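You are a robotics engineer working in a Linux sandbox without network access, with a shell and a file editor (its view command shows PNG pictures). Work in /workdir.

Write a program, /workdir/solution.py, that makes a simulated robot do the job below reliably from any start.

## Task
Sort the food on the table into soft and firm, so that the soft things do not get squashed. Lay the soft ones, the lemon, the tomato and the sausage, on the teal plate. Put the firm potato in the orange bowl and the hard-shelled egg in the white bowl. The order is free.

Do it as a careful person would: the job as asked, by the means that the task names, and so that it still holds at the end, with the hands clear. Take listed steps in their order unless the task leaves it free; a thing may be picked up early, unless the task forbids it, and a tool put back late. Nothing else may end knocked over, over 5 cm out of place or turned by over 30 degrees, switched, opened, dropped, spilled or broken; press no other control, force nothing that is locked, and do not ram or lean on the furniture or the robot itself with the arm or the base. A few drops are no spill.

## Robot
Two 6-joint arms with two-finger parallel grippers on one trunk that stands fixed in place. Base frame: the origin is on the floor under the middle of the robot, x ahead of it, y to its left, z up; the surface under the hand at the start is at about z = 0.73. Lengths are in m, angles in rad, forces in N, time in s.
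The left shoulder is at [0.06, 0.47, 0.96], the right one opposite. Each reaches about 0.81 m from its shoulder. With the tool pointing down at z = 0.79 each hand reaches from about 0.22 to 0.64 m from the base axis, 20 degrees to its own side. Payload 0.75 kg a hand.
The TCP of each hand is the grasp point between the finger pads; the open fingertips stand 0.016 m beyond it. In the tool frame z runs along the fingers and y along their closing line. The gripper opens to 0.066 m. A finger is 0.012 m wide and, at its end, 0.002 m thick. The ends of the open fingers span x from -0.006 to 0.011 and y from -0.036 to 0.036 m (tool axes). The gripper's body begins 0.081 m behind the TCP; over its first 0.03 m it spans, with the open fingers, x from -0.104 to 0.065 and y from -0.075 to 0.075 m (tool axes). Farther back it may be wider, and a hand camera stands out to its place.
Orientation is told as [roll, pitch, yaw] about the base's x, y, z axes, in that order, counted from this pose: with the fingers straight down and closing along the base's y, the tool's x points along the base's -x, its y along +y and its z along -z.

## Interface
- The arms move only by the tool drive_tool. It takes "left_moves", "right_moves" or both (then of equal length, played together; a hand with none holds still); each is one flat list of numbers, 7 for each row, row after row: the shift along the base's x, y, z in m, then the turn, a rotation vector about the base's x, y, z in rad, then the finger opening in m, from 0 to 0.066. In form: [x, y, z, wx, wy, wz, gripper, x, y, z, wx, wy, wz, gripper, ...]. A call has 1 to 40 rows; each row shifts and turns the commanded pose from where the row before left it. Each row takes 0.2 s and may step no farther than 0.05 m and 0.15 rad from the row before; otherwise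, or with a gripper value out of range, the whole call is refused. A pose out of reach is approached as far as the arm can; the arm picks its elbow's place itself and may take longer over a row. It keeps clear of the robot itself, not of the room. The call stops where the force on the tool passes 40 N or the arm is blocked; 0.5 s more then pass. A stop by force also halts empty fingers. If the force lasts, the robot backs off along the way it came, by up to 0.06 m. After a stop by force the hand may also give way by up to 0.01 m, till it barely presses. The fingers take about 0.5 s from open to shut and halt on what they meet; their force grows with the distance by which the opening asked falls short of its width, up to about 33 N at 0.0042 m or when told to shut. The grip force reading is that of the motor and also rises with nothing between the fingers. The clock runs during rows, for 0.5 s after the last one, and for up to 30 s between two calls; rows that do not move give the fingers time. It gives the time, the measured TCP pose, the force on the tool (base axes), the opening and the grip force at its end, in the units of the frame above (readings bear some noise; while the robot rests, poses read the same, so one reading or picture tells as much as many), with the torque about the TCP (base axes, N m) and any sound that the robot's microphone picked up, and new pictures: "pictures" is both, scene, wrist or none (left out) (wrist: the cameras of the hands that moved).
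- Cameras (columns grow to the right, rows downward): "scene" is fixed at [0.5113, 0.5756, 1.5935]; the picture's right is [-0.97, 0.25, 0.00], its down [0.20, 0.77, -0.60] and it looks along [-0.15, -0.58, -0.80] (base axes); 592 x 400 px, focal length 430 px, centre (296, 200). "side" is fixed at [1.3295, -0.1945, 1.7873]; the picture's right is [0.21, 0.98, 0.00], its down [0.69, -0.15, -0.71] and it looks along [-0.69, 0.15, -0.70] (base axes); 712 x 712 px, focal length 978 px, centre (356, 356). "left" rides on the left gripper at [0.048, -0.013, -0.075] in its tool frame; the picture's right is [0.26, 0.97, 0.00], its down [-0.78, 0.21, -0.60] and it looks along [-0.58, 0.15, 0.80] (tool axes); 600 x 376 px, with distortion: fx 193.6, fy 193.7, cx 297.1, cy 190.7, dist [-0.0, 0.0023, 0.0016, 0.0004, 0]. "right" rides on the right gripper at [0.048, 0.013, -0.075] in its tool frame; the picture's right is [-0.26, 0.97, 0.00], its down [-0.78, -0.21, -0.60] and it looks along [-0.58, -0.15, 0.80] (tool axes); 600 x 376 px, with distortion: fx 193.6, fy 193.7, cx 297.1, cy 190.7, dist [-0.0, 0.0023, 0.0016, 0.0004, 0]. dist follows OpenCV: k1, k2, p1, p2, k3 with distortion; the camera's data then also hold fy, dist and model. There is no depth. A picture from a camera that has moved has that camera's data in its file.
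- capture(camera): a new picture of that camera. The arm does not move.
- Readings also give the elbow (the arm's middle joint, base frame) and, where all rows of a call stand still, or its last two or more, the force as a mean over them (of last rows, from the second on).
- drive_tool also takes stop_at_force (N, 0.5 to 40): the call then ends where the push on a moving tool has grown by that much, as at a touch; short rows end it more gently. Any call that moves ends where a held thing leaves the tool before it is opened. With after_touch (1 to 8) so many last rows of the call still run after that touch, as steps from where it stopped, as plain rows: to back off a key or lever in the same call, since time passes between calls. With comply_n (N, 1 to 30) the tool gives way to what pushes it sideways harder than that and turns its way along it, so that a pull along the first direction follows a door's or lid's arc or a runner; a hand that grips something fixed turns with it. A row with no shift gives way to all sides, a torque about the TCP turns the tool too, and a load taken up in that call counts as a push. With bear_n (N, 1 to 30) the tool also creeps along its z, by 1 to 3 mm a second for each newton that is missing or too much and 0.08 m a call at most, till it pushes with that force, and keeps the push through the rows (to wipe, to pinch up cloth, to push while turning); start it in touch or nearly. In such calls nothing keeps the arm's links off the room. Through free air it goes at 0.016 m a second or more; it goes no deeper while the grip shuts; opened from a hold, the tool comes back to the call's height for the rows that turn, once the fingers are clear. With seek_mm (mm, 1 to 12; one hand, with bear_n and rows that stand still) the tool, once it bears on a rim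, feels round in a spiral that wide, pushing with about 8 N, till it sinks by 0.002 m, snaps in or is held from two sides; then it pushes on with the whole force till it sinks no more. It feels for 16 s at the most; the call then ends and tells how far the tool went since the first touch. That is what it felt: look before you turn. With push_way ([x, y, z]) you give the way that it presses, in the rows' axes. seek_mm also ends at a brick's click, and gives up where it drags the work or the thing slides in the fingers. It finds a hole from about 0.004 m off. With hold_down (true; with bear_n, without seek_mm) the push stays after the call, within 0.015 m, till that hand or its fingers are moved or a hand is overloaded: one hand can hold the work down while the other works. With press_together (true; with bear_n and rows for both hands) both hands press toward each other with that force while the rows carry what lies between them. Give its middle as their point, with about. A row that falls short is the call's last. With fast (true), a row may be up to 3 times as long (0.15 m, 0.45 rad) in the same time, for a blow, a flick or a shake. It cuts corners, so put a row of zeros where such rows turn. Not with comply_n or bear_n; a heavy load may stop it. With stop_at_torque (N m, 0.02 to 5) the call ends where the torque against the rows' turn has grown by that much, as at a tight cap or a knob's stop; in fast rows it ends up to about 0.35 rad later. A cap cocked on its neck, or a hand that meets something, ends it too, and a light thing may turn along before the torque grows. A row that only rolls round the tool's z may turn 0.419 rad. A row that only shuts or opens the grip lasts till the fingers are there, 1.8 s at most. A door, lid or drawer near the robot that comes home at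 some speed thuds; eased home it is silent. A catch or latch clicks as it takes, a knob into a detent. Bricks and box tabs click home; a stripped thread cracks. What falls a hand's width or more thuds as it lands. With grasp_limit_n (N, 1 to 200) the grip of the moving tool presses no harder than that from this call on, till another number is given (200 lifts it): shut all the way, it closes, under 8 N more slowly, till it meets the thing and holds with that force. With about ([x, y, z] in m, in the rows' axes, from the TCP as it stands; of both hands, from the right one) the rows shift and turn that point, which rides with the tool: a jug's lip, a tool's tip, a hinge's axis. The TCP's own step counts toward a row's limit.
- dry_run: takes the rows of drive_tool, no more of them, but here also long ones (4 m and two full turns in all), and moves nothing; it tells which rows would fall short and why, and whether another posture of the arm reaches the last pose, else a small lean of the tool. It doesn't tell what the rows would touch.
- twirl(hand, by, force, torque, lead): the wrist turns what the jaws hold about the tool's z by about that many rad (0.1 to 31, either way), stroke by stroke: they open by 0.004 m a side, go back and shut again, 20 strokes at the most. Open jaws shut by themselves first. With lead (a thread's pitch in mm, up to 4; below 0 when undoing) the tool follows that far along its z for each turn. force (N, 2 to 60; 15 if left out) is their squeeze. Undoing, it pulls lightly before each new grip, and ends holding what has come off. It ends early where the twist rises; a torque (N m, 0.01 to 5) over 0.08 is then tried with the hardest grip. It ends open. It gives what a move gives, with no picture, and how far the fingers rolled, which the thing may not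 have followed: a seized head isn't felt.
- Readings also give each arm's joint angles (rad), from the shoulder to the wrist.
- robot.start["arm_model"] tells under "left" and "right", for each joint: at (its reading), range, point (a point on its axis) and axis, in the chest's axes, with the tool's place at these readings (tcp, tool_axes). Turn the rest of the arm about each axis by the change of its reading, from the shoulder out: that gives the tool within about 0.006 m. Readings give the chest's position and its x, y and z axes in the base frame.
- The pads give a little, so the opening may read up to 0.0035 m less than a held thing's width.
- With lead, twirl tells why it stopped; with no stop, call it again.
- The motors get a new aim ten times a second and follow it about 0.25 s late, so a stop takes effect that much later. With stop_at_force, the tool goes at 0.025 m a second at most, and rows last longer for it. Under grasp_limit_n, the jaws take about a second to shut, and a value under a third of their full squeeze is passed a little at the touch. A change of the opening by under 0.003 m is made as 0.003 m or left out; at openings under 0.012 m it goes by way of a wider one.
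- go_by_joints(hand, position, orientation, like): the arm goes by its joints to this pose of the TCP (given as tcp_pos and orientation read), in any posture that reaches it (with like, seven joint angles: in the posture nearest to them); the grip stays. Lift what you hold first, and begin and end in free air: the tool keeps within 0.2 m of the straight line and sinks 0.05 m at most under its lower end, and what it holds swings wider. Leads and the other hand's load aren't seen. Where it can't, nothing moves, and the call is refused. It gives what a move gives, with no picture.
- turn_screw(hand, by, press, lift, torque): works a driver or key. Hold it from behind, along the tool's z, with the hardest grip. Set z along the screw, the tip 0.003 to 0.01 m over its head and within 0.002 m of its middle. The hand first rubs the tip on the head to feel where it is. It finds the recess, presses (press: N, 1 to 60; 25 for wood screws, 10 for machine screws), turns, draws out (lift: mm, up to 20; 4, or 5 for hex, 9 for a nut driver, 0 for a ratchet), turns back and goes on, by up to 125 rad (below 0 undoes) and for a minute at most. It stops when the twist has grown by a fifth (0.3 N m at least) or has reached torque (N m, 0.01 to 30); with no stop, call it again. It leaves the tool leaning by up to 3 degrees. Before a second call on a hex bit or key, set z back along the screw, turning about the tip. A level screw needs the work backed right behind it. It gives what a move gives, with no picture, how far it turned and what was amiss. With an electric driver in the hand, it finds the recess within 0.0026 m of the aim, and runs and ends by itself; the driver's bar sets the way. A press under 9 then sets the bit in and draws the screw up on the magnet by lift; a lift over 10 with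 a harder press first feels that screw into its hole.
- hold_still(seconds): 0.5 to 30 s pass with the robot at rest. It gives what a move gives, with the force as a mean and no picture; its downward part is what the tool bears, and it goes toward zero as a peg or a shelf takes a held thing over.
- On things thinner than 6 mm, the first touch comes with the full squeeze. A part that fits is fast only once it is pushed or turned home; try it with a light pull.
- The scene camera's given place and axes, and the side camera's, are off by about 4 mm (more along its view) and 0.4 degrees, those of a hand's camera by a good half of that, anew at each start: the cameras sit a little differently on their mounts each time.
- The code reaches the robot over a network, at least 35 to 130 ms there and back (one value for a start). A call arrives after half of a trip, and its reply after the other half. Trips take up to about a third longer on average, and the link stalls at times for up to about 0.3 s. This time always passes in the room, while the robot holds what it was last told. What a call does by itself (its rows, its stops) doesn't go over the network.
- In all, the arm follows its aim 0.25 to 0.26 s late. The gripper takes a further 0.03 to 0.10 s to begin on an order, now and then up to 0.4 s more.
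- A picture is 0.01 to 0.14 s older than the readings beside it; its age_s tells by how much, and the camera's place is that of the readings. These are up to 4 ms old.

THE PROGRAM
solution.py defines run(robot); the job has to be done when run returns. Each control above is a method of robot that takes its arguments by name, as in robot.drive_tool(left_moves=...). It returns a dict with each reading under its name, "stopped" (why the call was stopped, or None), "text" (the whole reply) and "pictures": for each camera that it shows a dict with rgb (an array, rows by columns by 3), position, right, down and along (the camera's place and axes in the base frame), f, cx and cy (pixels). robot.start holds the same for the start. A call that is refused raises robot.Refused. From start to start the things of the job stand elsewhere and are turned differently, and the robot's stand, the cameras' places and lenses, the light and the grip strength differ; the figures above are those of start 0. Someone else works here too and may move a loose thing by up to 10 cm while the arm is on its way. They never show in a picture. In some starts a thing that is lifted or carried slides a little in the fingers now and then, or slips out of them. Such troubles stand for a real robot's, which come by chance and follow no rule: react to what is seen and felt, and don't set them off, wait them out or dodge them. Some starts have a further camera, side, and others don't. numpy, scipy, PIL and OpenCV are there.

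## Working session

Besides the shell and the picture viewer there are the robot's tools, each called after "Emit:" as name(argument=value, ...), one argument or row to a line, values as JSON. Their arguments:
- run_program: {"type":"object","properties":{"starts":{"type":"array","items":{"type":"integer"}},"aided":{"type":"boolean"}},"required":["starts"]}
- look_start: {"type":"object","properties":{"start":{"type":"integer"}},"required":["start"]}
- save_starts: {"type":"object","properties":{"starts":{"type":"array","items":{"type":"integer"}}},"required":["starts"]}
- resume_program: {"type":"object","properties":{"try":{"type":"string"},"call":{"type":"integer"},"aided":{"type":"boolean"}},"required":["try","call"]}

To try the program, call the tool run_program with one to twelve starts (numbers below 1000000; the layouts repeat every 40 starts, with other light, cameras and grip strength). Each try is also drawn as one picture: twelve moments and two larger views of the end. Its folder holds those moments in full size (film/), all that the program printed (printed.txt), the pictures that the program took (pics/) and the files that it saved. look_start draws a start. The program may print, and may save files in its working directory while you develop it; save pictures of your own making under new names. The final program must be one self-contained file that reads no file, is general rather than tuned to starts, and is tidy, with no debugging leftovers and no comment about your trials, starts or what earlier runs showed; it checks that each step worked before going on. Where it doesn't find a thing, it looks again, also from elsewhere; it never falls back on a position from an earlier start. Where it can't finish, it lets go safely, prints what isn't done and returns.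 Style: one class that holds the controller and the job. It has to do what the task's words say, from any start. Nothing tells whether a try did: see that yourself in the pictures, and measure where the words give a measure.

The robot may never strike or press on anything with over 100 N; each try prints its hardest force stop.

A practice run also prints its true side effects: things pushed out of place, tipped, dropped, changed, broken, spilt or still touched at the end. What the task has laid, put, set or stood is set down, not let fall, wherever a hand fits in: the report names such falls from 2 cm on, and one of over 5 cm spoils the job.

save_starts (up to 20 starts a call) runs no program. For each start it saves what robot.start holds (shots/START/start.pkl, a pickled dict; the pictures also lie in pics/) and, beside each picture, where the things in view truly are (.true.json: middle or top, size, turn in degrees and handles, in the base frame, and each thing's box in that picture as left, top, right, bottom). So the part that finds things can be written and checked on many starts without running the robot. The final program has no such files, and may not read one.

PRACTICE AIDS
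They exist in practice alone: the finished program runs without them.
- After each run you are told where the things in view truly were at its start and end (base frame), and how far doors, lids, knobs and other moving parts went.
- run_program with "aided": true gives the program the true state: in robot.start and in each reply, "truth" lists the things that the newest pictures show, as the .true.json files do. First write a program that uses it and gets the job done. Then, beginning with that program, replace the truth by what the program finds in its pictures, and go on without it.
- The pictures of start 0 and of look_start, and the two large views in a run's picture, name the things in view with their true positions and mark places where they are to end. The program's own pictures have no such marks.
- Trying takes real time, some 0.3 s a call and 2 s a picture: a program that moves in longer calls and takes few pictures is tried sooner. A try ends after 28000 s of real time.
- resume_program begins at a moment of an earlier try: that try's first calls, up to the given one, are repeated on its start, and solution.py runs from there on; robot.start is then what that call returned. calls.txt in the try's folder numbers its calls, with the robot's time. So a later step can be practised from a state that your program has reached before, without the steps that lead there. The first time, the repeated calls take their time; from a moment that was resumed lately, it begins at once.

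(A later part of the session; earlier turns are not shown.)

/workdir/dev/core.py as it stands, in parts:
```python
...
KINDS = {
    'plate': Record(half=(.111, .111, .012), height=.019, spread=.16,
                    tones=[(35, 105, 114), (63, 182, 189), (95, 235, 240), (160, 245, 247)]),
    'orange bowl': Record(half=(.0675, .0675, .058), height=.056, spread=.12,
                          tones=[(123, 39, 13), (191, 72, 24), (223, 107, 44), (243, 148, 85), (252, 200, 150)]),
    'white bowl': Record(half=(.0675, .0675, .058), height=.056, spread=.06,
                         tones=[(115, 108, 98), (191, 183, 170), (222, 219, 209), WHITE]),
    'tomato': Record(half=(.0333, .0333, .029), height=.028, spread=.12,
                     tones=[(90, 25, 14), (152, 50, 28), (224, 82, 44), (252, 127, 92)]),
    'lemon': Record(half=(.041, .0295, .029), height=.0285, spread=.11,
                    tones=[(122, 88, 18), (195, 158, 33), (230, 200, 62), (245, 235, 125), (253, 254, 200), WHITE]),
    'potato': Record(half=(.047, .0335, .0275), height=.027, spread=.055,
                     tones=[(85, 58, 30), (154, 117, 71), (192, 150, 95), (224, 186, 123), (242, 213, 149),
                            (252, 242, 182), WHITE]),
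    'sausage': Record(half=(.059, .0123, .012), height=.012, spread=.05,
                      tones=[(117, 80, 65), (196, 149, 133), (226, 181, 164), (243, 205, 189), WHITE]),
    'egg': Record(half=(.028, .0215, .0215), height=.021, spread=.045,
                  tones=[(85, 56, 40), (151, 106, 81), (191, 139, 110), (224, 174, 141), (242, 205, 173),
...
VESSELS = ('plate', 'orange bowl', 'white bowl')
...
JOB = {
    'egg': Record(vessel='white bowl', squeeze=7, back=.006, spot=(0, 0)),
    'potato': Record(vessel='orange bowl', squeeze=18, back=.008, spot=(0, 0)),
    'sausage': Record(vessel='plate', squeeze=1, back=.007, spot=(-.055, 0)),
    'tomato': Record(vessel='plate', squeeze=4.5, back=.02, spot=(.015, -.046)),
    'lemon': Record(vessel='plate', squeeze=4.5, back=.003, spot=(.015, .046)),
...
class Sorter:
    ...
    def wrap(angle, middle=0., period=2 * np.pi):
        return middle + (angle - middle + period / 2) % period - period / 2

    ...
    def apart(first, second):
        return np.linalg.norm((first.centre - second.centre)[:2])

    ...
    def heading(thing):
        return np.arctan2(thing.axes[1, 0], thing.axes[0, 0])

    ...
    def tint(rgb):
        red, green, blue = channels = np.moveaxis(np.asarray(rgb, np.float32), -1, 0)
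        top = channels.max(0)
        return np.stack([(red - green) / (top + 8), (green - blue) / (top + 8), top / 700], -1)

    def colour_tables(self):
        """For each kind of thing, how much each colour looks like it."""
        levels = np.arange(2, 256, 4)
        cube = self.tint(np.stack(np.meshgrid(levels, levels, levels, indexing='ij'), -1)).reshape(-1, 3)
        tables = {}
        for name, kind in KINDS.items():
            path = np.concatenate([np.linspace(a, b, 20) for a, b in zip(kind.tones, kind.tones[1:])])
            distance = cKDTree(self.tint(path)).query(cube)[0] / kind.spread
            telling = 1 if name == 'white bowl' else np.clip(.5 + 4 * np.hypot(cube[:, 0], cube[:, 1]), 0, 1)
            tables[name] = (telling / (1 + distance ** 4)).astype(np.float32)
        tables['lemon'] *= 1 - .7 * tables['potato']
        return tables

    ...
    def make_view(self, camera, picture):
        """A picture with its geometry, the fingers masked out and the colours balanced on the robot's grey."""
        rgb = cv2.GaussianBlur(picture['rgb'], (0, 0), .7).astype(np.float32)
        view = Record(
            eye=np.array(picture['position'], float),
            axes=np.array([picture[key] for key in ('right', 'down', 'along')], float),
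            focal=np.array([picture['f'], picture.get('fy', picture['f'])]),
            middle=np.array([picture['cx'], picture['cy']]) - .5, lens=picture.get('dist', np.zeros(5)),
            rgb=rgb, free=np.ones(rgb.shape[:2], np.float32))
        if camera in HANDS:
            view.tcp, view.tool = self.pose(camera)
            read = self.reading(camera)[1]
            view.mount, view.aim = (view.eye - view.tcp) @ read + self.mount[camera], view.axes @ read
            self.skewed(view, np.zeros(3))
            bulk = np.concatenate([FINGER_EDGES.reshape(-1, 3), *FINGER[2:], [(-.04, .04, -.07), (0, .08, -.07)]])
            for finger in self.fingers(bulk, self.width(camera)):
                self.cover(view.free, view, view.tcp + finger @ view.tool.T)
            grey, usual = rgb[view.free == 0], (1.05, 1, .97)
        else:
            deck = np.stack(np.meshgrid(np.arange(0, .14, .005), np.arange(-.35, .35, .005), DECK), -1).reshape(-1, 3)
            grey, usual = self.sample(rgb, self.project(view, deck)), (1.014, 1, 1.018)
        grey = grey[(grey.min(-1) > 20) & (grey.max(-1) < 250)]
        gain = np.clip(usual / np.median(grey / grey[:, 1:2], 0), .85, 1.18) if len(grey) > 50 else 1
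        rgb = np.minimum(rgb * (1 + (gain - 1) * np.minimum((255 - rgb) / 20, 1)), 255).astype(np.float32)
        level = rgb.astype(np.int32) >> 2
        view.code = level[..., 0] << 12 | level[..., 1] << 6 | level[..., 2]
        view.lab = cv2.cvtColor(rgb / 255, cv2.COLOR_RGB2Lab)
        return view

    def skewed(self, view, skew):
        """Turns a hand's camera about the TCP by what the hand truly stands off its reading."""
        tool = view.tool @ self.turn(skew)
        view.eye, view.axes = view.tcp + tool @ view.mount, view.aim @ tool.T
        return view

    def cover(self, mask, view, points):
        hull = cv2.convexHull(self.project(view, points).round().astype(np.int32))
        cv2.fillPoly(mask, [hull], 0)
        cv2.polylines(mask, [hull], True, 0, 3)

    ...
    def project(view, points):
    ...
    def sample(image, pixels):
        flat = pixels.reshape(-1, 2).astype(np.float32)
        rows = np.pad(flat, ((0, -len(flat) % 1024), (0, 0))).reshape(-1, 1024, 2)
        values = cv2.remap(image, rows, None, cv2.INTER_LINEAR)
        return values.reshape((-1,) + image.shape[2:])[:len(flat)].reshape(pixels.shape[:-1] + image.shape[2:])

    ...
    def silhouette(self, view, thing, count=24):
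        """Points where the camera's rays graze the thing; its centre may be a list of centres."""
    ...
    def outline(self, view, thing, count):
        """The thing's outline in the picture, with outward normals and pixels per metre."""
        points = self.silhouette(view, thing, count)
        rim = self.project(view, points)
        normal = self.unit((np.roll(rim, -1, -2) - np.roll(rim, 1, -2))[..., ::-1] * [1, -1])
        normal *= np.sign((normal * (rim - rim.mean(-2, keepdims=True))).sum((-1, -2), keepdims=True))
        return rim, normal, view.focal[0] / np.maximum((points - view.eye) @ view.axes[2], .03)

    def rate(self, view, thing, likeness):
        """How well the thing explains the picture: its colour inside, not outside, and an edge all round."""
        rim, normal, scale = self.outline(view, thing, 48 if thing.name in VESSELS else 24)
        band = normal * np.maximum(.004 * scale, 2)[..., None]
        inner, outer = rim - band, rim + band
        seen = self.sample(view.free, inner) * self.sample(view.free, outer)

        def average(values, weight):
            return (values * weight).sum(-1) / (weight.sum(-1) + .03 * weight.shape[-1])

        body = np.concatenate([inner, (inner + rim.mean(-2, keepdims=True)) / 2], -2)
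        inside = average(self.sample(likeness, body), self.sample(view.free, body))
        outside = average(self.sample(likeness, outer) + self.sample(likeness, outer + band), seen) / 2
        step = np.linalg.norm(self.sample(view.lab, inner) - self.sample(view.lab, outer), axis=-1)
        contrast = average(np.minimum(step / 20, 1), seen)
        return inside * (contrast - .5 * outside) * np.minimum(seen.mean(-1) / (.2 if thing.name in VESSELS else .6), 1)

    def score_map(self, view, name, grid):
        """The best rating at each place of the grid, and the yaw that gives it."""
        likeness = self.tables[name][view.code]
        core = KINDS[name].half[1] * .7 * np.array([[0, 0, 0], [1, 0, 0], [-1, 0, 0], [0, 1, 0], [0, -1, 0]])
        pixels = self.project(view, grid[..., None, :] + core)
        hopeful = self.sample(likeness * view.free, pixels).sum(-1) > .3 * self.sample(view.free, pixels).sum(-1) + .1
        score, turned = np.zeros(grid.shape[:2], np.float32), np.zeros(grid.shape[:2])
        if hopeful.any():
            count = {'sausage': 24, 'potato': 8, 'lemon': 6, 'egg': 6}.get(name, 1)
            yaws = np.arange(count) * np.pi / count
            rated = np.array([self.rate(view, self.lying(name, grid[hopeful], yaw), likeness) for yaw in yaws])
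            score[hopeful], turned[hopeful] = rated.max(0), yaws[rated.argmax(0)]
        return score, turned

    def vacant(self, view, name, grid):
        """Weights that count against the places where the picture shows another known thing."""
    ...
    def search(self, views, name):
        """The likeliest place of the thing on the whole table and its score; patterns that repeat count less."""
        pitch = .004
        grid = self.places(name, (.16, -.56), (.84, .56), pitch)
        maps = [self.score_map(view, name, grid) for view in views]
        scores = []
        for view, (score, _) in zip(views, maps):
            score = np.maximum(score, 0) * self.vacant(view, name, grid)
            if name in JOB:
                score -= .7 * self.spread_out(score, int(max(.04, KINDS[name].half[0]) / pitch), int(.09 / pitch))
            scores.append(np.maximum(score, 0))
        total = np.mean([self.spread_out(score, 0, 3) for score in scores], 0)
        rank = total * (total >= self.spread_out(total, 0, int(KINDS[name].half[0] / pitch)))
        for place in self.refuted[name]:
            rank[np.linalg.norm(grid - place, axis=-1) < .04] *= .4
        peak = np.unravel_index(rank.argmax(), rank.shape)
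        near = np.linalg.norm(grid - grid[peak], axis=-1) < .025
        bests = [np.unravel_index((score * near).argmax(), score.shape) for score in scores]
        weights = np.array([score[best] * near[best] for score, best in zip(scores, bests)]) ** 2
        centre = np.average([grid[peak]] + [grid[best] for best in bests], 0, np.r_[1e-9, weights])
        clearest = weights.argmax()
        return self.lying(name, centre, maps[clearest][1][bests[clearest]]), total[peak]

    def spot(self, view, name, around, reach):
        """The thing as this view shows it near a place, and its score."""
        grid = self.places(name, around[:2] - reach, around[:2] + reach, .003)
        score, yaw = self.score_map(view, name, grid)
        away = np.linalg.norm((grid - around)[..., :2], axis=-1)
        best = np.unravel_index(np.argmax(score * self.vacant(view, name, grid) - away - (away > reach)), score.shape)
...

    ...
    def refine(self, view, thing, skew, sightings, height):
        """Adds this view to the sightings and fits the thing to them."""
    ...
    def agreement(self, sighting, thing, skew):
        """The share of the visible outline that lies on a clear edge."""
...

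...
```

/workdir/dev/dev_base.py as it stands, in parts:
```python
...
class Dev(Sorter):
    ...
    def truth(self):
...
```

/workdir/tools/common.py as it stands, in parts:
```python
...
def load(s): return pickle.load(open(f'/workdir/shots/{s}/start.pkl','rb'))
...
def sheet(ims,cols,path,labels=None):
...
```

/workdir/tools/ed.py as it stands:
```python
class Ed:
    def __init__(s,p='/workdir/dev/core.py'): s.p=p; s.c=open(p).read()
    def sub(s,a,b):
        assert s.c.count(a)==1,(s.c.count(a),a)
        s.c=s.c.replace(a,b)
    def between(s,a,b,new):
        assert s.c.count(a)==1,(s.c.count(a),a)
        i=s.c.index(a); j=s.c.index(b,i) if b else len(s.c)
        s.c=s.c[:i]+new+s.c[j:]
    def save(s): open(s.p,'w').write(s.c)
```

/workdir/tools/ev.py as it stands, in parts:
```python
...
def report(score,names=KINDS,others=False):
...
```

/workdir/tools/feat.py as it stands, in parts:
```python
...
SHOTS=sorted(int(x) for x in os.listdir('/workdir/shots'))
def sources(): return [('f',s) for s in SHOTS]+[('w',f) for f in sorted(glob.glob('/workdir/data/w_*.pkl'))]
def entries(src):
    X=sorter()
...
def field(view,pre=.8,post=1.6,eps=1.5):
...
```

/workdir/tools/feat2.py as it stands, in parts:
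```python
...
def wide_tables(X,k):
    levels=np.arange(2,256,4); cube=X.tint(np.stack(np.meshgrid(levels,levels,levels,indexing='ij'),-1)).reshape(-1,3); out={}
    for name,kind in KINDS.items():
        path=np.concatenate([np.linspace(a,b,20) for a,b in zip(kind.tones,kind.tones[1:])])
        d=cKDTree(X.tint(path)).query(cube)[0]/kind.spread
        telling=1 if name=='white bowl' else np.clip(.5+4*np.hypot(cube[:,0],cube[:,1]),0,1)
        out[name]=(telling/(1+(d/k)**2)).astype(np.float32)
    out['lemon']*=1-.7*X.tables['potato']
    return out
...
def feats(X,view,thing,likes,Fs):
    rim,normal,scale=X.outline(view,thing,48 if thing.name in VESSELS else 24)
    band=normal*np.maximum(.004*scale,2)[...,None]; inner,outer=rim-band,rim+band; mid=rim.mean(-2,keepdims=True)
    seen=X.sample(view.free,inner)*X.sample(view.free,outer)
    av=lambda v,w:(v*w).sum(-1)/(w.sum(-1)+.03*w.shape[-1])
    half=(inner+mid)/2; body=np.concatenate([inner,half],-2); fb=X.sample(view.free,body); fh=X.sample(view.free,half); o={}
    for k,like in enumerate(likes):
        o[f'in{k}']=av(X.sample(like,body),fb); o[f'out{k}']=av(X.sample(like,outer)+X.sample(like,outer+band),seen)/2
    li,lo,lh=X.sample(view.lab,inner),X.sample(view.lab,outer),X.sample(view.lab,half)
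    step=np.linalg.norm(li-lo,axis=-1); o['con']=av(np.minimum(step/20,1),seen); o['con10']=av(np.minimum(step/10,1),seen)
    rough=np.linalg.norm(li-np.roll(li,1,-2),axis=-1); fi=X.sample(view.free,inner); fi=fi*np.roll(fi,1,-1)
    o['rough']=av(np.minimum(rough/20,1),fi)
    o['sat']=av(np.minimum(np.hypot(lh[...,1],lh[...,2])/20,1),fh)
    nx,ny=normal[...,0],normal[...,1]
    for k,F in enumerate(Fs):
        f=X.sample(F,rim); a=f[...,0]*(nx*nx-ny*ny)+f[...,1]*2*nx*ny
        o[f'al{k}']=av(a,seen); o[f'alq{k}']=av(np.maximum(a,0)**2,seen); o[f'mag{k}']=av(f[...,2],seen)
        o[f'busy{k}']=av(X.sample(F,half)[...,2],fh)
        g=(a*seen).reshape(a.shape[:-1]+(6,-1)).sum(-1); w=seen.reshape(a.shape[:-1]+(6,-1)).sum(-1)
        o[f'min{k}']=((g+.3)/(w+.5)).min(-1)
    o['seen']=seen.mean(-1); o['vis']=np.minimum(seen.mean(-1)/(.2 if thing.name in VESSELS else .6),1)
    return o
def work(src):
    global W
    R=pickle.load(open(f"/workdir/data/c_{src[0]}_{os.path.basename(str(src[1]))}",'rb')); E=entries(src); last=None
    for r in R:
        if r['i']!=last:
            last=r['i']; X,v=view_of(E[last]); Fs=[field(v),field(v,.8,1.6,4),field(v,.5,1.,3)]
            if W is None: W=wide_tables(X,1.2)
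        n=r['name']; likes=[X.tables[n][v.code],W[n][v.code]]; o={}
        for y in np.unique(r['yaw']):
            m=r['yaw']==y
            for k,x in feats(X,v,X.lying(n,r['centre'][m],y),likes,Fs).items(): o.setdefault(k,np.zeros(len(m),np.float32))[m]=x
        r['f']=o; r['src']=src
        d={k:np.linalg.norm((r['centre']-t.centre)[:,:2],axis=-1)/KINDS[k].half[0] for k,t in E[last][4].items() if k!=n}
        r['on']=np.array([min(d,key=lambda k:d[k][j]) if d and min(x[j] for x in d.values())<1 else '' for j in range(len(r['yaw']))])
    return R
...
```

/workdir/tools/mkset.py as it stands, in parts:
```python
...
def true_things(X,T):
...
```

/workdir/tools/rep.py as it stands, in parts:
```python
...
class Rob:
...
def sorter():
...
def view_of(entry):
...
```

View /workdir/view/a.png

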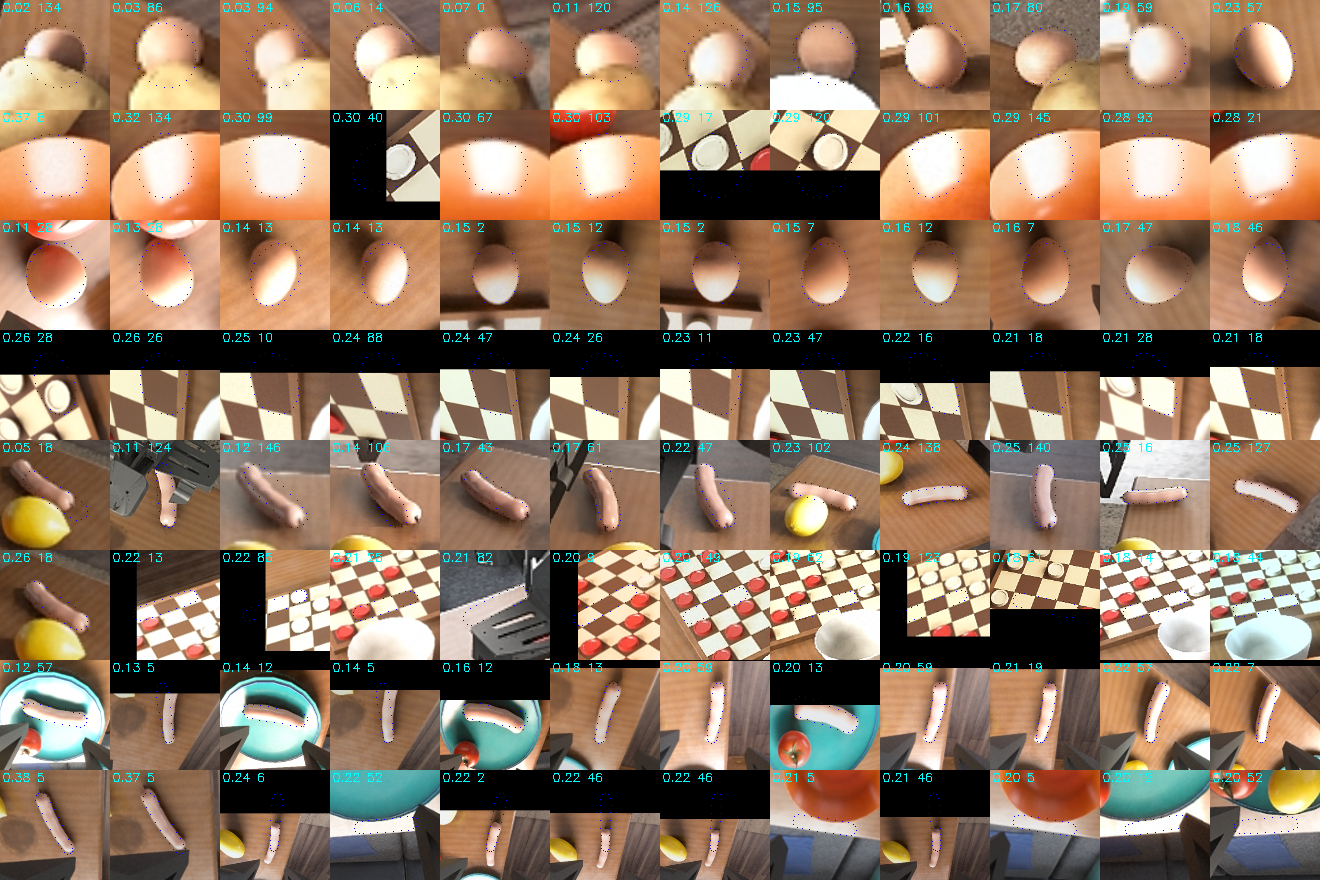

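```bash
cd /workdir/tools; python3 - <<'E'
from ed import Ed
e=Ed('/workdir/tools/feat2.py')
e.sub("    nx,ny=normal","""    Lb=np.concatenate([li,lh],-2)[...,0]; mu=(Lb*fb).sum(-1)/(fb.sum(-1)+1e-6); o['std']=np.sqrt(av((Lb-mu[...,None])**2,fb))
    Lh=lh[...,0]; mu=(Lh*fh).sum(-1)/(fh.sum(-1)+1e-6); o['stdh']=np.sqrt(av((Lh-mu[...,None])**2,fh))
    nx,ny=normal""")
e.sub("Fs=[field(v),field(v,.8,1.6,4),field(v,.5,1.,3)]","Fs=[field(v),field(v,.8,1.6,.8),field(v,.3,1.6,1.5)]")
e.save()
E
export OMP_NUM_THREADS=1 OPENBLAS_NUM_THREADS=1; python3 feat2.py; python3 - <<'E'
from ev import *
V="(lambda f,n:np.minimum(f['seen']/(.2 if n in VESSELS else .85),1))(f,n)"
for s in ["f['in1']*(f['al0']/(f['mag0']+.05))**2*f['con']*(.4+f['busy0'])",
 "f['in1']*(f['al0']/(f['mag0']+.05))**2*f['con']*np.minimum(.4+f['stdh']/8,1)",
 "f['in1']*(f['al0']/(f['mag0']+.05))**2*f['con']*np.minimum(.3+f['std']/12,1)",
 "f['in1']*f['al1']**2*f['con']*(.4+f['busy1'])",
 "f['in1']*f['al1']*f['con']*(.4+f['busy1'])",
 "f['in1']*f['al1']**2*(.4+f['busy1'])",
 "f['in1']*f['al1']**2*f['con']*np.minimum(.4+f['stdh']/8,1)",
 "f['in1']*f['al2']**2*f['con']*(.4+f['busy2'])"]:
    print(s); report(eval("lambda f,n:%s*%s"%(s,V)),['potato','sausage','egg'])
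E
```

```text
f['in1']*(f['al0']/(f['mag0']+.05))**2*f['con']*(.4+f['busy0'])
potato       | 240 true [0.34 0.39 0.54] false [0.12 0.2  0.23] wrong  0 overlap 0.0000 | 170 true [0.22 0.25 0.37] false [0.03 0.12 0.16] wrong  0 overlap 0.0000
sausage      | 240 true [0.18 0.33 0.53] false [0.12 0.21 0.25] wrong  2 overlap 0.0055 | 254 true [0.16 0.23 0.38] false [0.08 0.18 0.3 ] wrong  0 overlap 0.0074
egg          | 240 true [0.06 0.3  0.55] false [0.18 0.26 0.3 ] wrong  7 overlap 0.0294 | 149 true [0.17 0.2  0.36] false [0.05 0.13 0.16] wrong  0 overlap 0.0008
f['in1']*(f['al0']/(f['mag0']+.05))**2*f['con']*np.minimum(.4+f['stdh']/8,1)
potato       | 240 true [0.26 0.33 0.49] false [0.1  0.18 0.21] wrong  0 overlap 0.0000 | 170 true [0.25 0.29 0.42] false [0.04 0.13 0.17] wrong  0 overlap 0.0000
sausage      | 240 true [0.14 0.24 0.38] false [0.1  0.17 0.2 ] wrong  2 overlap 0.0073 | 254 true [0.16 0.2  0.35] false [0.08 0.17 0.24] wrong  2 overlap 0.0066
egg          | 240 true [0.04 0.17 0.42] false [0.14 0.2  0.22] wrong  5 overlap 0.0372 | 149 true [0.15 0.19 0.35] false [0.06 0.15 0.18] wrong  0 overlap 0.0018
f['in1']*(f['al0']/(f['mag0']+.05))**2*f['con']*np.minimum(.3+f['std']/12,1)
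potato       | 240 true [0.3  0.36 0.53] false [0.1  0.18 0.21] wrong  0 overlap 0.0000 | 170 true [0.25 0.29 0.42] false [0.04 0.13 0.17] wrong  0 overlap 0.0000
sausage      | 240 true [0.14 0.26 0.41] false [0.1  0.17 0.2 ] wrong  2 overlap 0.0064 | 254 true [0.17 0.22 0.36] false [0.08 0.19 0.26] wrong  1 overlap 0.0057
egg          | 240 true [0.05 0.23 0.46] false [0.16 0.24 0.27] wrong  7 overlap 0.0338 | 149 true [0.15 0.19 0.35] false [0.06 0.15 0.19] wrong  0 overlap 0.0023
f['in1']*f['al1']**2*f['con']*(.4+f['busy1'])
potato       | 240 true [0.38 0.44 0.65] false [0.13 0.19 0.23] wrong  0 overlap 0.0000 | 170 true [0.23 0.27 0.42] false [0.02 0.11 0.14] wrong  0 overlap 0.0000
sausage      | 240 true [0.19 0.35 0.58] false [0.12 0.23 0.27] wrong  2 overlap 0.0062 | 254 true [0.15 0.22 0.43] false [0.07 0.18 0.32] wrong  5 overlap 0.0070
egg          | 240 true [0.05 0.33 0.62] false [0.19 0.32 0.37] wrong  7 overlap 0.0323 | 149 true [0.15 0.18 0.37] false [0.04 0.13 0.17] wrong  0 overlap 0.0010
f['in1']*f['al1']*f['con']*(.4+f['busy1'])
potato       | 240 true [0.53 0.59 0.78] false [0.25 0.32 0.37] wrong  0 overlap 0.0000 | 170 true [0.33 0.37 0.57] false [0.07 0.2  0.25] wrong  0 overlap 0.0000
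sausage      | 240 true [0.33 0.51 0.74] false [0.22 0.34 0.4 ] wrong  1 overlap 0.0044 | 254 true [0.25 0.33 0.57] false [0.14 0.3  0.47] wrong  2 overlap 0.0089
egg          | 240 true [0.17 0.43 0.74] false [0.32 0.46 0.53] wrong  7 overlap 0.0282 | 149 true [0.26 0.3  0.52] false [0.1  0.24 0.3 ] wrong  0 overlap 0.0019
f['in1']*f['al1']**2*(.4+f['busy1'])
potato       | 240 true [0.47 0.52 0.7 ] false [0.17 0.26 0.31] wrong  0 overlap 0.0000 | 170 true [0.29 0.33 0.49] false [0.04 0.14 0.17] wrong  0 overlap 0.0000
sausage      | 240 true [0.27 0.4  0.61] false [0.15 0.26 0.3 ] wrong  1 overlap 0.0046 | 254 true [0.2  0.27 0.47] false [0.11 0.24 0.38] wrong  0 overlap 0.0094
egg          | 240 true [0.08 0.36 0.65] false [0.23 0.35 0.39] wrong  7 overlap 0.0294 | 149 true [0.2  0.24 0.46] false [0.07 0.17 0.21] wrong  0 overlap 0.0012
f['in1']*f['al1']**2*f['con']*np.minimum(.4+f['stdh']/8,1)
potato       | 240 true [0.26 0.32 0.49] false [0.1  0.16 0.19] wrong  0 overlap 0.0000 | 170 true [0.2  0.26 0.38] false [0.02 0.1  0.13] wrong  0 overlap 0.0000
sausage      | 240 true [0.14 0.24 0.39] false [0.1  0.17 0.21] wrong  2 overlap 0.0081 | 254 true [0.12 0.17 0.34] false [0.05 0.14 0.22] wrong  4 overlap 0.0065
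egg          | 240 true [0.04 0.17 0.43] false [0.14 0.2  0.22] wrong  5 overlap 0.0343 | 149 true [0.13 0.15 0.31] false [0.03 0.12 0.16] wrong  0 overlap 0.0019
f['in1']*f['al2']**2*f['con']*(.4+f['busy2'])
potato       | 240 true [0.3  0.36 0.53] false [0.11 0.16 0.2 ] wrong  0 overlap 0.0000 | 170 true [0.14 0.19 0.3 ] false [0.01 0.09 0.11] wrong  0 overlap 0.0001
sausage      | 240 true [0.16 0.31 0.51] false [0.11 0.2  0.25] wrong  2 overlap 0.0072 | 254 true [0.1  0.16 0.33] false [0.05 0.13 0.27] wrong  6 overlap 0.0095
egg          | 240 true [0.05 0.28 0.53] false [0.16 0.24 0.28] wrong  7 overlap 0.0277 | 149 true [0.13 0.14 0.27] false [0.02 0.1  0.14] wrong  0 overlap 0.0016
```

```bash
cd /workdir/tools; python3 - <<'E'
from ev import *
V="(lambda f,n:np.minimum(f['seen']/(.2 if n in VESSELS else .85),1))(f,n)"
for s,names in [("f['in1']*f['al1']**2*(.4+f['busy1'])",['plate','orange bowl','white bowl','tomato','lemon']),("f['in1']*f['al1']**2",VESSELS)]:
    print(s); report(eval("lambda f,n:%s*%s"%(s,V)),names)
print('with other things as negatives'); report(eval("lambda f,n:f['in1']*f['al1']**2*(.4+f['busy1'])*"+V),KINDS,True)
print('old'); report(old,KINDS,True)
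E
```

```text
f['in1']*f['al1']**2*(.4+f['busy1'])
plate        | 240 true [0.33 0.34 0.41] false [0.04 0.08 0.11] wrong  0 overlap 0.0000 | 108 true [0.05 0.08 0.4 ] false [0.05 0.1  0.15] wrong  6 overlap 0.0248
orange bowl  | 240 true [0.54 0.58 0.71] false [0.1  0.15 0.21] wrong  0 overlap 0.0000 | 122 true [0.38 0.52 0.66] false [0.07 0.15 0.22] wrong  1 overlap 0.0092
white bowl   | 240 true [0.36 0.46 0.64] false [0.1  0.16 0.2 ] wrong  0 overlap 0.0000 | 120 true [0.31 0.42 0.62] false [0.06 0.15 0.2 ] wrong  0 overlap 0.0000
tomato       | 240 true [0.37 0.41 0.62] false [0.06 0.1  0.17] wrong  0 overlap 0.0000 | 161 true [0.37 0.5  0.64] false [0.02 0.05 0.09] wrong  0 overlap 0.0000
lemon        | 240 true [0.33 0.39 0.63] false [0.1  0.16 0.21] wrong  0 overlap 0.0000 | 150 true [0.27 0.35 0.57] false [0.04 0.09 0.12] wrong  0 overlap 0.0022
f['in1']*f['al1']**2
plate        | 240 true [0.54 0.62 0.69] false [0.05 0.09 0.12] wrong  0 overlap 0.0000 | 108 true [0.05 0.08 0.53] false [0.06 0.13 0.16] wrong  6 overlap 0.0282
orange bowl  | 240 true [0.43 0.46 0.61] false [0.08 0.12 0.16] wrong  0 overlap 0.0000 | 122 true [0.36 0.51 0.64] false [0.07 0.14 0.23] wrong  1 overlap 0.0104
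white bowl   | 240 true [0.39 0.47 0.74] false [0.09 0.15 0.18] wrong  0 overlap 0.0000 | 120 true [0.34 0.5  0.74] false [0.06 0.15 0.2 ] wrong  0 overlap 0.0000
with other things as negatives
plate        | 240 true [0.33 0.34 0.41] false [0.04 0.08 0.11] wrong  0 overlap 0.0000 | 108 true [0.05 0.08 0.4 ] false [0.06 0.11 0.15] wrong  6 overlap 0.0288
orange bowl  | 240 true [0.54 0.58 0.71] false [0.11 0.16 0.21] wrong  0 overlap 0.0000 | 122 true [0.38 0.52 0.66] false [0.08 0.23 0.32] wrong  1 overlap 0.0105
white bowl   | 240 true [0.36 0.46 0.64] false [0.14 0.23 0.26] wrong  0 overlap 0.0000 | 120 true [0.31 0.42 0.62] false [0.07 0.17 0.26] wrong  0 overlap 0.0001
tomato       | 240 true [0.37 0.41 0.62] false [0.16 0.3  0.35] wrong  1 overlap 0.0017 | 161 true [0.37 0.5  0.64] false [0.08 0.23 0.28] wrong  0 overlap 0.0004
lemon        | 240 true [0.33 0.39 0.63] false [0.17 0.28 0.34] wrong  0 overlap 0.0008 | 150 true [0.27 0.35 0.57] false [0.05 0.13 0.2 ] wrong  0 overlap 0.0022
potato       | 240 true [0.47 0.52 0.7 ] false [0.39 0.53 0.58] wrong  0 overlap 0.0142 | 170 true [0.29 0.33 0.49] false [0.07 0.16 0.24] wrong  0 overlap 0.0007
sausage      | 240 true [0.27 0.4  0.61] false [0.16 0.26 0.3 ] wrong  1 overlap 0.0047 | 254 true [0.2  0.27 0.47] false [0.12 0.24 0.38] wrong  1 overlap 0.0101
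egg          | 240 true [0.08 0.36 0.65] false [0.29 0.4  0.45] wrong 10 overlap 0.0382 | 149 true [0.2  0.24 0.46] false [0.09 0.2  0.26] wrong  0 overlap 0.0034
old
plate        | 240 true [0.58 0.67 0.74] false [0.11 0.16 0.18] wrong  0 overlap 0.0000 | 108 true [0.12 0.15 0.56] false [0.17 0.3  0.34] wrong  6 overlap 0.0500
orange bowl  | 240 true [0.4  0.44 0.61] false [0.2  0.3  0.35] wrong  0 overlap 0.0001 | 122 true [0.34 0.39 0.64] false [0.22 0.37 0.5 ] wrong  1 overlap 0.0156
white bowl   | 240 true [0.52 0.67 0.84] false [0.24 0.41 0.45] wrong  0 overlap 0.0005 | 120 true [0.51 0.56 0.82] false [0.18 0.32 0.48] wrong  0 overlap 0.0007
tomato       | 240 true [0.45 0.54 0.66] false [0.29 0.44 0.49] wrong  2 overlap 0.0022 | 161 true [0.45 0.5  0.61] false [0.2  0.42 0.51] wrong  0 overlap 0.0038
lemon        | 240 true [0.4  0.45 0.63] false [0.26 0.33 0.37] wrong  0 overlap 0.0009 | 150 true [0.47 0.52 0.64] false [0.17 0.26 0.32] wrong  0 overlap 0.0024
potato       | 240 true [0.45 0.53 0.72] false [0.37 0.46 0.48] wrong  0 overlap 0.0044 | 170 true [0.34 0.39 0.68] false [0.18 0.34 0.4 ] wrong  0 overlap 0.0029
sausage      | 240 true [0.33 0.48 0.7 ] false [0.31 0.42 0.48] wrong  2 overlap 0.0128 | 254 true [0.26 0.36 0.62] false [0.3  0.46 0.6 ] wrong 10 overlap 0.0468
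egg          | 240 true [0.31 0.39 0.63] false [0.46 0.58 0.64] wrong 26 overlap 0.1422 | 149 true [0.16 0.3  0.48] false [0.27 0.45 0.48] wrong 15 overlap 0.1026
```

```bash
cd /workdir; python3 - <<'E'
import sys; sys.path.insert(0,'tools')
from ed import Ed
e=Ed()
e.sub("""            distance = cKDTree(self.tint(path)).query(cube)[0] / kind.spread
""","""            distance = cKDTree(self.tint(path)).query(cube)[0] / kind.spread
""")
e.sub("""            tables[name] = (telling / (1 + distance ** 4)).astype(np.float32)
        tables['lemon'] *= 1 - .7 * tables['potato']
""","""            tables[name] = (telling / (1 + distance ** 2)).astype(np.float32)
        tables['lemon'] *= 1 - .7 * tables['potato'] ** 2
""")
for a,b in (("height=.019, spread=.16","height=.019, spread=.19"),("height=.056, spread=.12","height=.056, spread=.14"),("height=.056, spread=.06","height=.056, spread=.07"),
 ("height=.028, spread=.12","height=.028, spread=.14"),("height=.0285, spread=.11","height=.0285, spread=.13"),("height=.027, spread=.055","height=.027, spread=.065"),
 ("height=.012, spread=.05,","height=.012, spread=.06,"),("height=.021, spread=.045","height=.021, spread=.055")): e.sub(a,b)
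e.sub("""        view.lab = cv2.cvtColor(rgb / 255, cv2.COLOR_RGB2Lab)
        return view
""","""        view.lab = cv2.cvtColor(rgb / 255, cv2.COLOR_RGB2Lab)
        view.slope = self.slopes(view.lab)
        return view

    @staticmethod
    def slopes(lab):
        \"\"\"For each pixel, the way in which the colour changes (cosine and sine of twice its angle) and how clearly.\"\"\"
        smooth = cv2.GaussianBlur(lab, (0, 0), .8)
        x, y = cv2.Sobel(smooth, -1, 1, 0) / 8, cv2.Sobel(smooth, -1, 0, 1) / 8
        field = cv2.GaussianBlur(np.stack([x * x - y * y, 2 * x * y, x * x + y * y], -1).sum(-2), (0, 0), 1.6)
        return field / (field[..., 2:] + .64)
""")
e.between("    def rate(self","    def score_map",'''    def rate(self, view, thing, likeness):
        """How well the thing explains the picture: its colour and shading inside, and an edge along its outline."""
        vessel = thing.name in VESSELS
        rim, normal, scale = self.outline(view, thing, 48 if vessel else 24)
        band = normal * np.maximum(.004 * scale, 2)[..., None]
        inner = rim - band
        core = (inner + rim.mean(-2, keepdims=True)) / 2
        body = np.concatenate([inner, core], -2)
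        seen = self.sample(view.free, inner) * self.sample(view.free, rim + band)

        def average(values, weight):
            return (values * weight).sum(-1) / (weight.sum(-1) + .03 * weight.shape[-1])

        colour = average(self.sample(likeness, body), self.sample(view.free, body))
        slope, x, y = self.sample(view.slope, rim), normal[..., 0], normal[..., 1]
        edge = np.maximum(average(slope[..., 0] * (x * x - y * y) + slope[..., 1] * 2 * x * y, seen), 0)
        shading = 1 if vessel else .4 + average(self.sample(view.slope, core)[..., 2], self.sample(view.free, core))
        return colour * edge ** 2 * shading * np.minimum(seen.mean(-1) / (.2 if vessel else .85), 1)

''')
e.sub("            score = np.maximum(score, 0) * self.vacant(view, name, grid)\n","            score = score * self.vacant(view, name, grid)\n")
e.save()
E
cat > tools/tsurvey.py <<'E'
from feat import *
import time
def one(a):
    s,cams=a; d=load(s); X=sorter(); T=true_things(X,truth(s)); X.things={}; X.unsure=set(); vs=[X.make_view(c,d['pictures'][c]) for c in cams]; out=[]
    for n in KINDS:
        t0=time.time(); X.refuted[n]=[]; t,sc=X.search(vs,n); dt=time.time()-t0; err=X.apart(t,T[n])
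        X.refuted[n]=[t.centre]*9; t2,sc2=X.search(vs,n) if n in('egg','sausage','potato','lemon') or err>.03 else (t,0); X.refuted[n]=[]
        ok=err<.03
        out.append((s,n,sc if ok else sc2*(X.apart(t2,T[n])<.03),sc2 if ok else sc,err,dt,abs(X.wrap(X.heading(t)-X.heading(T[n]),0,np.pi))))
        X.things[n]=t
        if sc<=.2: X.unsure.add(n)
    return out
if __name__=='__main__':
    from multiprocessing import Pool
    for cams in [c.split('+') for c in sys.argv[1:]]:
        out=sum(Pool(2).map(one,[(s,cams) for s in SHOTS]),[]); print(cams)
        for n in KINDS:
            o=[x for x in out if x[1]==n]; a,b,e,t,y=np.array([x[2:] for x in o]).T
            print(' ',n.ljust(12),'true',np.percentile(a,[0,2,5,50]),'false',np.percentile(b,[50,95,100]),'wrong',[x[0] for x in o if x[4]>.03],'err',np.percentile(e,[50,95])*1000,'yaw %.0f'%np.degrees(np.percentile(y,95)),'t %.2f'%t.mean(),flush=True)
E
cd tools; export OMP_NUM_THREADS=1 OPENBLAS_NUM_THREADS=1; (time python3 tsurvey.py scene scene+side) > /tmp/ts.log 2>&1 &
cd /workdir; cat runs/02[1347]_*/notes.txt runs/029_start2[06]/notes.txt | python3 -c "
import sys,re,collections,numpy as np
D=collections.defaultdict(list)
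for l in sys.stdin:
    m=re.search(r'sight (.*) score (\S+) agree (\S+) .*size (\S+)',l)
    if m: D[m[1]].append([float(m[i]) for i in(2,3,4)])
for k,v in D.items(): v=np.array(v); print(k,len(v),'agree',np.percentile(v[:,1],[0,2,10,50]).round(2),'size',np.percentile(v[:,2],[0,2,50,98,100]).round(3))
"; sleep 540; cat /tmp/ts.log
```

```text
white bowl 60 agree [0.77 0.78 0.94 0.99] size [0.999 0.999 1.    1.002 1.002]
egg 120 agree [0.73 0.79 0.86 0.9 ] size [0.964 0.972 0.999 1.023 1.026]
orange bowl 74 agree [0.21 0.78 0.88 0.98] size [0.996 0.998 1.    1.002 1.002]
potato 191 agree [0.79 0.81 0.83 0.86] size [0.979 0.984 1.016 1.033 1.035]
plate 185 agree [0.39 0.7  0.89 1.  ] size [0.999 1.    1.    1.002 1.003]
sausage 116 agree [0.75 0.83 0.94 0.96] size [0.992 0.995 1.006 1.024 1.026]
tomato 139 agree [0.84 0.88 0.9  0.99] size [0.985 0.987 1.004 1.047 1.086]
lemon 121 agree [0.82 0.94 0.95 0.96] size [0.979 0.98  0.992 1.011 1.012]
['scene']
  plate        true [0.4  0.56 0.62 0.68] false [0. 0. 0.] wrong [] err [ 8.15 16.13] yaw 89 t 0.07
  orange bowl  true [0.41 0.44 0.45 0.62] false [0. 0. 0.] wrong [] err [ 7.62 15.62] yaw 88 t 0.42
  white bowl   true [0.37 0.43 0.47 0.75] false [0. 0. 0.] wrong [] err [ 6.89 15.25] yaw 89 t 0.26
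  tomato       true [0.28 0.34 0.38 0.59] false [0. 0. 0.] wrong [] err [ 8.06 15.81] yaw 84 t 0.04
  lemon        true [0.37 0.42 0.45 0.68] false [0.18 0.36 0.49] wrong [] err [ 7.45 15.6 ] yaw 22 t 0.20
  potato       true [0.37 0.42 0.47 0.68] false [0.14 0.2  0.24] wrong [] err [ 9. 18.] yaw 26 t 0.82
  sausage      true [0.   0.34 0.4  0.56] false [0.07 0.13 0.41] wrong [18] err [ 8.25 16.73] yaw 11 t 0.96
  egg          true [0.   0.15 0.32 0.62] false [0.11 0.17 0.23] wrong [86, 94] err [ 8.57 19.82] yaw 50 t 0.78
```

```bash
cd /workdir/tools; cat > trec.py <<'E'
from feat import *
def probe(X,v,n,around,reach):
    seen,score=X.spot(v,n,around,reach)
    if score<.06: return score,0,0,1,seen
    other=max(X.spot(v,o,seen.centre,.01)[1] for o in JOB if o!=n) if n in JOB else 0
    sg=[]; th,sk=X.refine(v,seen,np.zeros(3),sg,seen.centre[2]); a=X.agreement(sg[0],th,sk); r=X.rate(v,th,X.tables[n][v.code]); X.skewed(v,np.zeros(3))
    return score,a,other,r,seen
def work(src):
    rng=np.random.default_rng(2); out=[]
    for i,e in enumerate(entries(src)):
        T=e[4]
        if not T: continue
        X,v=view_of(e)
        if v.tcp[2]<.85: continue
        aim=v.tcp+v.tool[:,2]*(v.tcp[2]-.755)/-v.tool[2,2]; free=v.free.copy()
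        for n in T:
            away=np.linalg.norm((T[n].centre-aim)[:2]); vis=X.sample(free,X.outline(v,T[n],24)[0]).mean(); v.free=free.copy()
            if away<(.04 if n in VESSELS else .1) and vis>(.3 if n in VESSELS else .75):
                *m,seen=probe(X,v,n,np.r_[aim[:2],.75]+rng.normal(0,.006,3),.13); out.append((src,i,n,True,*m,X.apart(seen,T[n]),seen))
            if rng.random()<(.7 if n=='egg' else .15) or 'start28' in src[1] and n=='egg':
                if away<.25: X.cover(v.free,v,X.silhouette(v,Record(**{**vars(T[n]),'size':1.3})))
                *m,seen=probe(X,v,n,np.r_[aim[:2],.75],.13); out.append((src,i,n,False,*m,X.apart(seen,T[n]),seen))
    return out
if __name__=='__main__':
    from multiprocessing import Pool
    pickle.dump(sum(Pool(2).map(work,[s for s in sources() if s[0]=='w'],1),[]),open('/workdir/data/rec.pkl','wb'))
E
sleep 330; tail -13 /tmp/ts.log
```

```text
['scene']
  plate        true [0.4  0.56 0.62 0.68] false [0. 0. 0.] wrong [] err [ 8.15 16.13] yaw 89 t 0.07
  orange bowl  true [0.41 0.44 0.45 0.62] false [0. 0. 0.] wrong [] err [ 7.62 15.62] yaw 88 t 0.42
  white bowl   true [0.37 0.43 0.47 0.75] false [0. 0. 0.] wrong [] err [ 6.89 15.25] yaw 89 t 0.26
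  tomato       true [0.28 0.34 0.38 0.59] false [0. 0. 0.] wrong [] err [ 8.06 15.81] yaw 84 t 0.04
  lemon        true [0.37 0.42 0.45 0.68] false [0.18 0.36 0.49] wrong [] err [ 7.45 15.6 ] yaw 22 t 0.20
  potato       true [0.37 0.42 0.47 0.68] false [0.14 0.2  0.24] wrong [] err [ 9. 18.] yaw 26 t 0.82
  sausage      true [0.   0.34 0.4  0.56] false [0.07 0.13 0.41] wrong [18] err [ 8.25 16.73] yaw 11 t 0.96
  egg          true [0.   0.15 0.32 0.62] false [0.11 0.17 0.23] wrong [86, 94] err [ 8.57 19.82] yaw 50 t 0.78
```

```bash
cd /workdir/tools; export OMP_NUM_THREADS=1 OPENBLAS_NUM_THREADS=1; while pgrep -f tsurvey.py >/dev/null; do sleep 5; done; tail -13 /tmp/ts.log; time python3 trec.py; cat > erec.py <<'E'
from feat import *
O=pickle.load(open('/workdir/data/rec.pkl','rb'))
P=lambda x,q:np.percentile(x,q) if len(x) else ''
for n in KINDS:
    t=np.array([o[4:9] for o in O if o[2]==n and o[3]]); f=np.array([o[4:9] for o in O if o[2]==n and not o[3]]); f=f[f[:,4]>.03]; ok=t[:,4]<.03; g=t[ok]; ff=f[f[:,0]>.06]
    print(n.ljust(12),'true',len(t),'lost',(~ok).sum(),'score',P(g[:,0],[0,2,10]),'agree',P(g[:,1],[0,2,10]),'fitted',P(g[:,3],[0,2,10]),'other %.2f'%(g[:,2]-g[:,0]).max())
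    print('             false',len(f),len(ff),'score',P(f[:,0],[95,99,100]),'agree',P(ff[:,1],[50,95,100]),'fitted',P(ff[:,3],[50,95,100]))
    for a,b in((.12,1.),(.12,1.05)):
        acc=lambda x:(x[:,0]>a)&(x[:,0]+x[:,1]>b)&(x[:,2]<x[:,0]+.1)
        print('               ',a,b,'rejects',(~acc(g)).sum(),'false accepts',acc(f).sum(),'wrong accepts',acc(t[~ok]).sum(),end='')
    print()
E
python3 erec.py
```

```text
['scene', 'side']
  plate        true [0.56 0.61 0.63 0.68] false [0. 0. 0.] wrong [] err [ 4.94 10.19] yaw 89 t 0.13
  orange bowl  true [0.47 0.49 0.5  0.6 ] false [0. 0. 0.] wrong [] err [4.36 8.77] yaw 88 t 0.79
  white bowl   true [0.5  0.57 0.58 0.72] false [0. 0. 0.] wrong [] err [4.26 9.84] yaw 89 t 0.50
  tomato       true [0.39 0.43 0.46 0.59] false [0. 0. 0.] wrong [] err [5.07 9.61] yaw 84 t 0.08
  lemon        true [0.4  0.43 0.48 0.68] false [0.13 0.31 0.4 ] wrong [] err [4.73 9.79] yaw 23 t 0.40
  potato       true [0.41 0.5  0.53 0.65] false [0.12 0.16 0.18] wrong [] err [ 5.53 11.15] yaw 24 t 1.72
  sausage      true [0.38 0.41 0.45 0.56] false [0.05 0.08 0.12] wrong [] err [ 5.28 10.8 ] yaw 11 t 1.96
  egg          true [0.31 0.32 0.39 0.59] false [0.08 0.12 0.17] wrong [] err [ 5.56 11.96] yaw 50 t 1.63

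real	19m34.117s
user	36m55.071s
sys	1m6.896s
plate        true 122 lost 2 score [0.13 0.14 0.38] agree [0.44 0.6  0.84] fitted [0.12 0.13 0.36] other -0.13
             false 150 0 score [0. 0. 0.] agree  fitted 
                0.12 1.0 rejects 7 false accepts 0 wrong accepts 0                0.12 1.05 rejects 7 false accepts 0 wrong accepts 0
orange bowl  true 147 lost 1 score [0.37 0.48 0.55] agree [0.76 0.78 0.88] fitted [0.11 0.41 0.54] other -0.37
             false 140 39 score [0.17 0.2  0.21] agree [0.55 0.99 1.  ] fitted [0.09 0.19 0.2 ]
                0.12 1.0 rejects 0 false accepts 8 wrong accepts 1                0.12 1.05 rejects 0 false accepts 8 wrong accepts 1
white bowl   true 148 lost 0 score [0.32 0.39 0.59] agree [0.81 0.82 0.96] fitted [0.3  0.52 0.62] other -0.32
             false 112 6 score [0.06 0.15 0.18] agree [0.58 0.85 0.86] fitted [0.11 0.25 0.28]
                0.12 1.0 rejects 0 false accepts 1 wrong accepts 0                0.12 1.05 rejects 0 false accepts 0 wrong accepts 0
tomato       true 195 lost 0 score [0.25 0.46 0.54] agree [0.87 0.89 0.93] fitted [0.26 0.5  0.55] other -0.25
             false 173 28 score [0.15 0.18 0.32] agree [0.5  0.67 0.77] fitted [0.13 0.2  0.45]
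                0.12 1.0 rejects 0 false accepts 1 wrong accepts 0                0.12 1.05 rejects 0 false accepts 0 wrong accepts 0
lemon        true 111 lost 0 score [0.23 0.37 0.47] agree [0.76 0.84 0.95] fitted [0.3  0.42 0.49] other -0.21
             false 163 23 score [0.16 0.23 0.26] agree [0.72 0.89 0.94] fitted [0.16 0.28 0.29]
                0.12 1.0 rejects 1 false accepts 1 wrong accepts 0                0.12 1.05 rejects 1 false accepts 1 wrong accepts 0
potato       true 136 lost 0 score [0.29 0.3  0.38] agree [0.68 0.81 0.85] fitted [0.31 0.35 0.4 ] other -0.10
             false 121 16 score [0.15 0.19 0.22] agree [0.85 0.93 0.96] fitted [0.23 0.37 0.39]
                0.12 1.0 rejects 1 false accepts 0 wrong accepts 0                0.12 1.05 rejects 1 false accepts 0 wrong accepts 0
sausage      true 275 lost 0 score [0.17 0.28 0.34] agree [0.82 0.91 0.95] fitted [0.22 0.32 0.4 ] other -0.17
             false 186 102 score [0.25 0.29 0.32] agree [0.59 0.77 0.97] fitted [0.13 0.27 0.32]
                0.12 1.0 rejects 0 false accepts 4 wrong accepts 0                0.12 1.05 rejects 0 false accepts 3 wrong accepts 0
egg          true 122 lost 0 score [0.17 0.23 0.29] agree [0.84 0.86 0.88] fitted [0.2  0.24 0.3 ] other -0.17
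             false 911 351 score [0.18 0.22 0.28] agree [0.63 0.8  0.99] fitted [0.11 0.2  0.25]
                0.12 1.0 rejects 0 false accepts 10 wrong accepts 0                0.12 1.05 rejects 0 false accepts 6 wrong accepts 0
real	4m45.072s
user	8m54.219s
sys	0m6.034s
```

```bash
cd /workdir/tools; grep -n "def slopes" ../dev/core.py; cat > vrec.py <<'E'
from feat import *
O=pickle.load(open('/workdir/data/rec.pkl','rb')); ims=[]; size=130
sel=[o for o in O if (not o[3] or o[8]>.03) and o[8]>.03 and o[4]>.12 and o[4]+o[5]>.98 and o[6]<o[4]+.1]+[o for o in O if o[3] and o[8]<.03 and o[4]+o[5]<1.05]
for src,i,n,true,sc,a,other,r,err,seen in sorted(sel,key=lambda o:(o[3],o[2]))[:50]:
    e=entries(src)[i]; X,v=view_of(e); rim=X.project(v,X.silhouette(v,seen,48)); c=np.clip(rim.mean(0),0,600); h=min(np.abs(rim-c).max()*1.7,300); k=size/(2*h)
    im=cv2.warpAffine(e[1]['pictures'][e[0]]['rgb'],np.array([[k,0,size/2-k*c[0]],[0,k,size/2-k*c[1]]]),(size,size))
    for p in ((rim-c)*k+size/2).round().astype(int): cv2.circle(im,tuple(p.tolist()),1,(0,0,255),-1)
    cv2.putText(im,'%s %s %s'%('T' if true else 'F',n[:6],src[1].split('start')[-1][:-4]),(2,11),0,.42,(0,255,255),1); cv2.putText(im,'%.2f %.2f %.2f'%(sc,a,r),(2,126),0,.42,(0,255,255),1); ims.append(im)
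sheet(ims,10,'/workdir/view/a.png')
E
python3 vrec.py
```

```text
393:    def slopes(lab):
```

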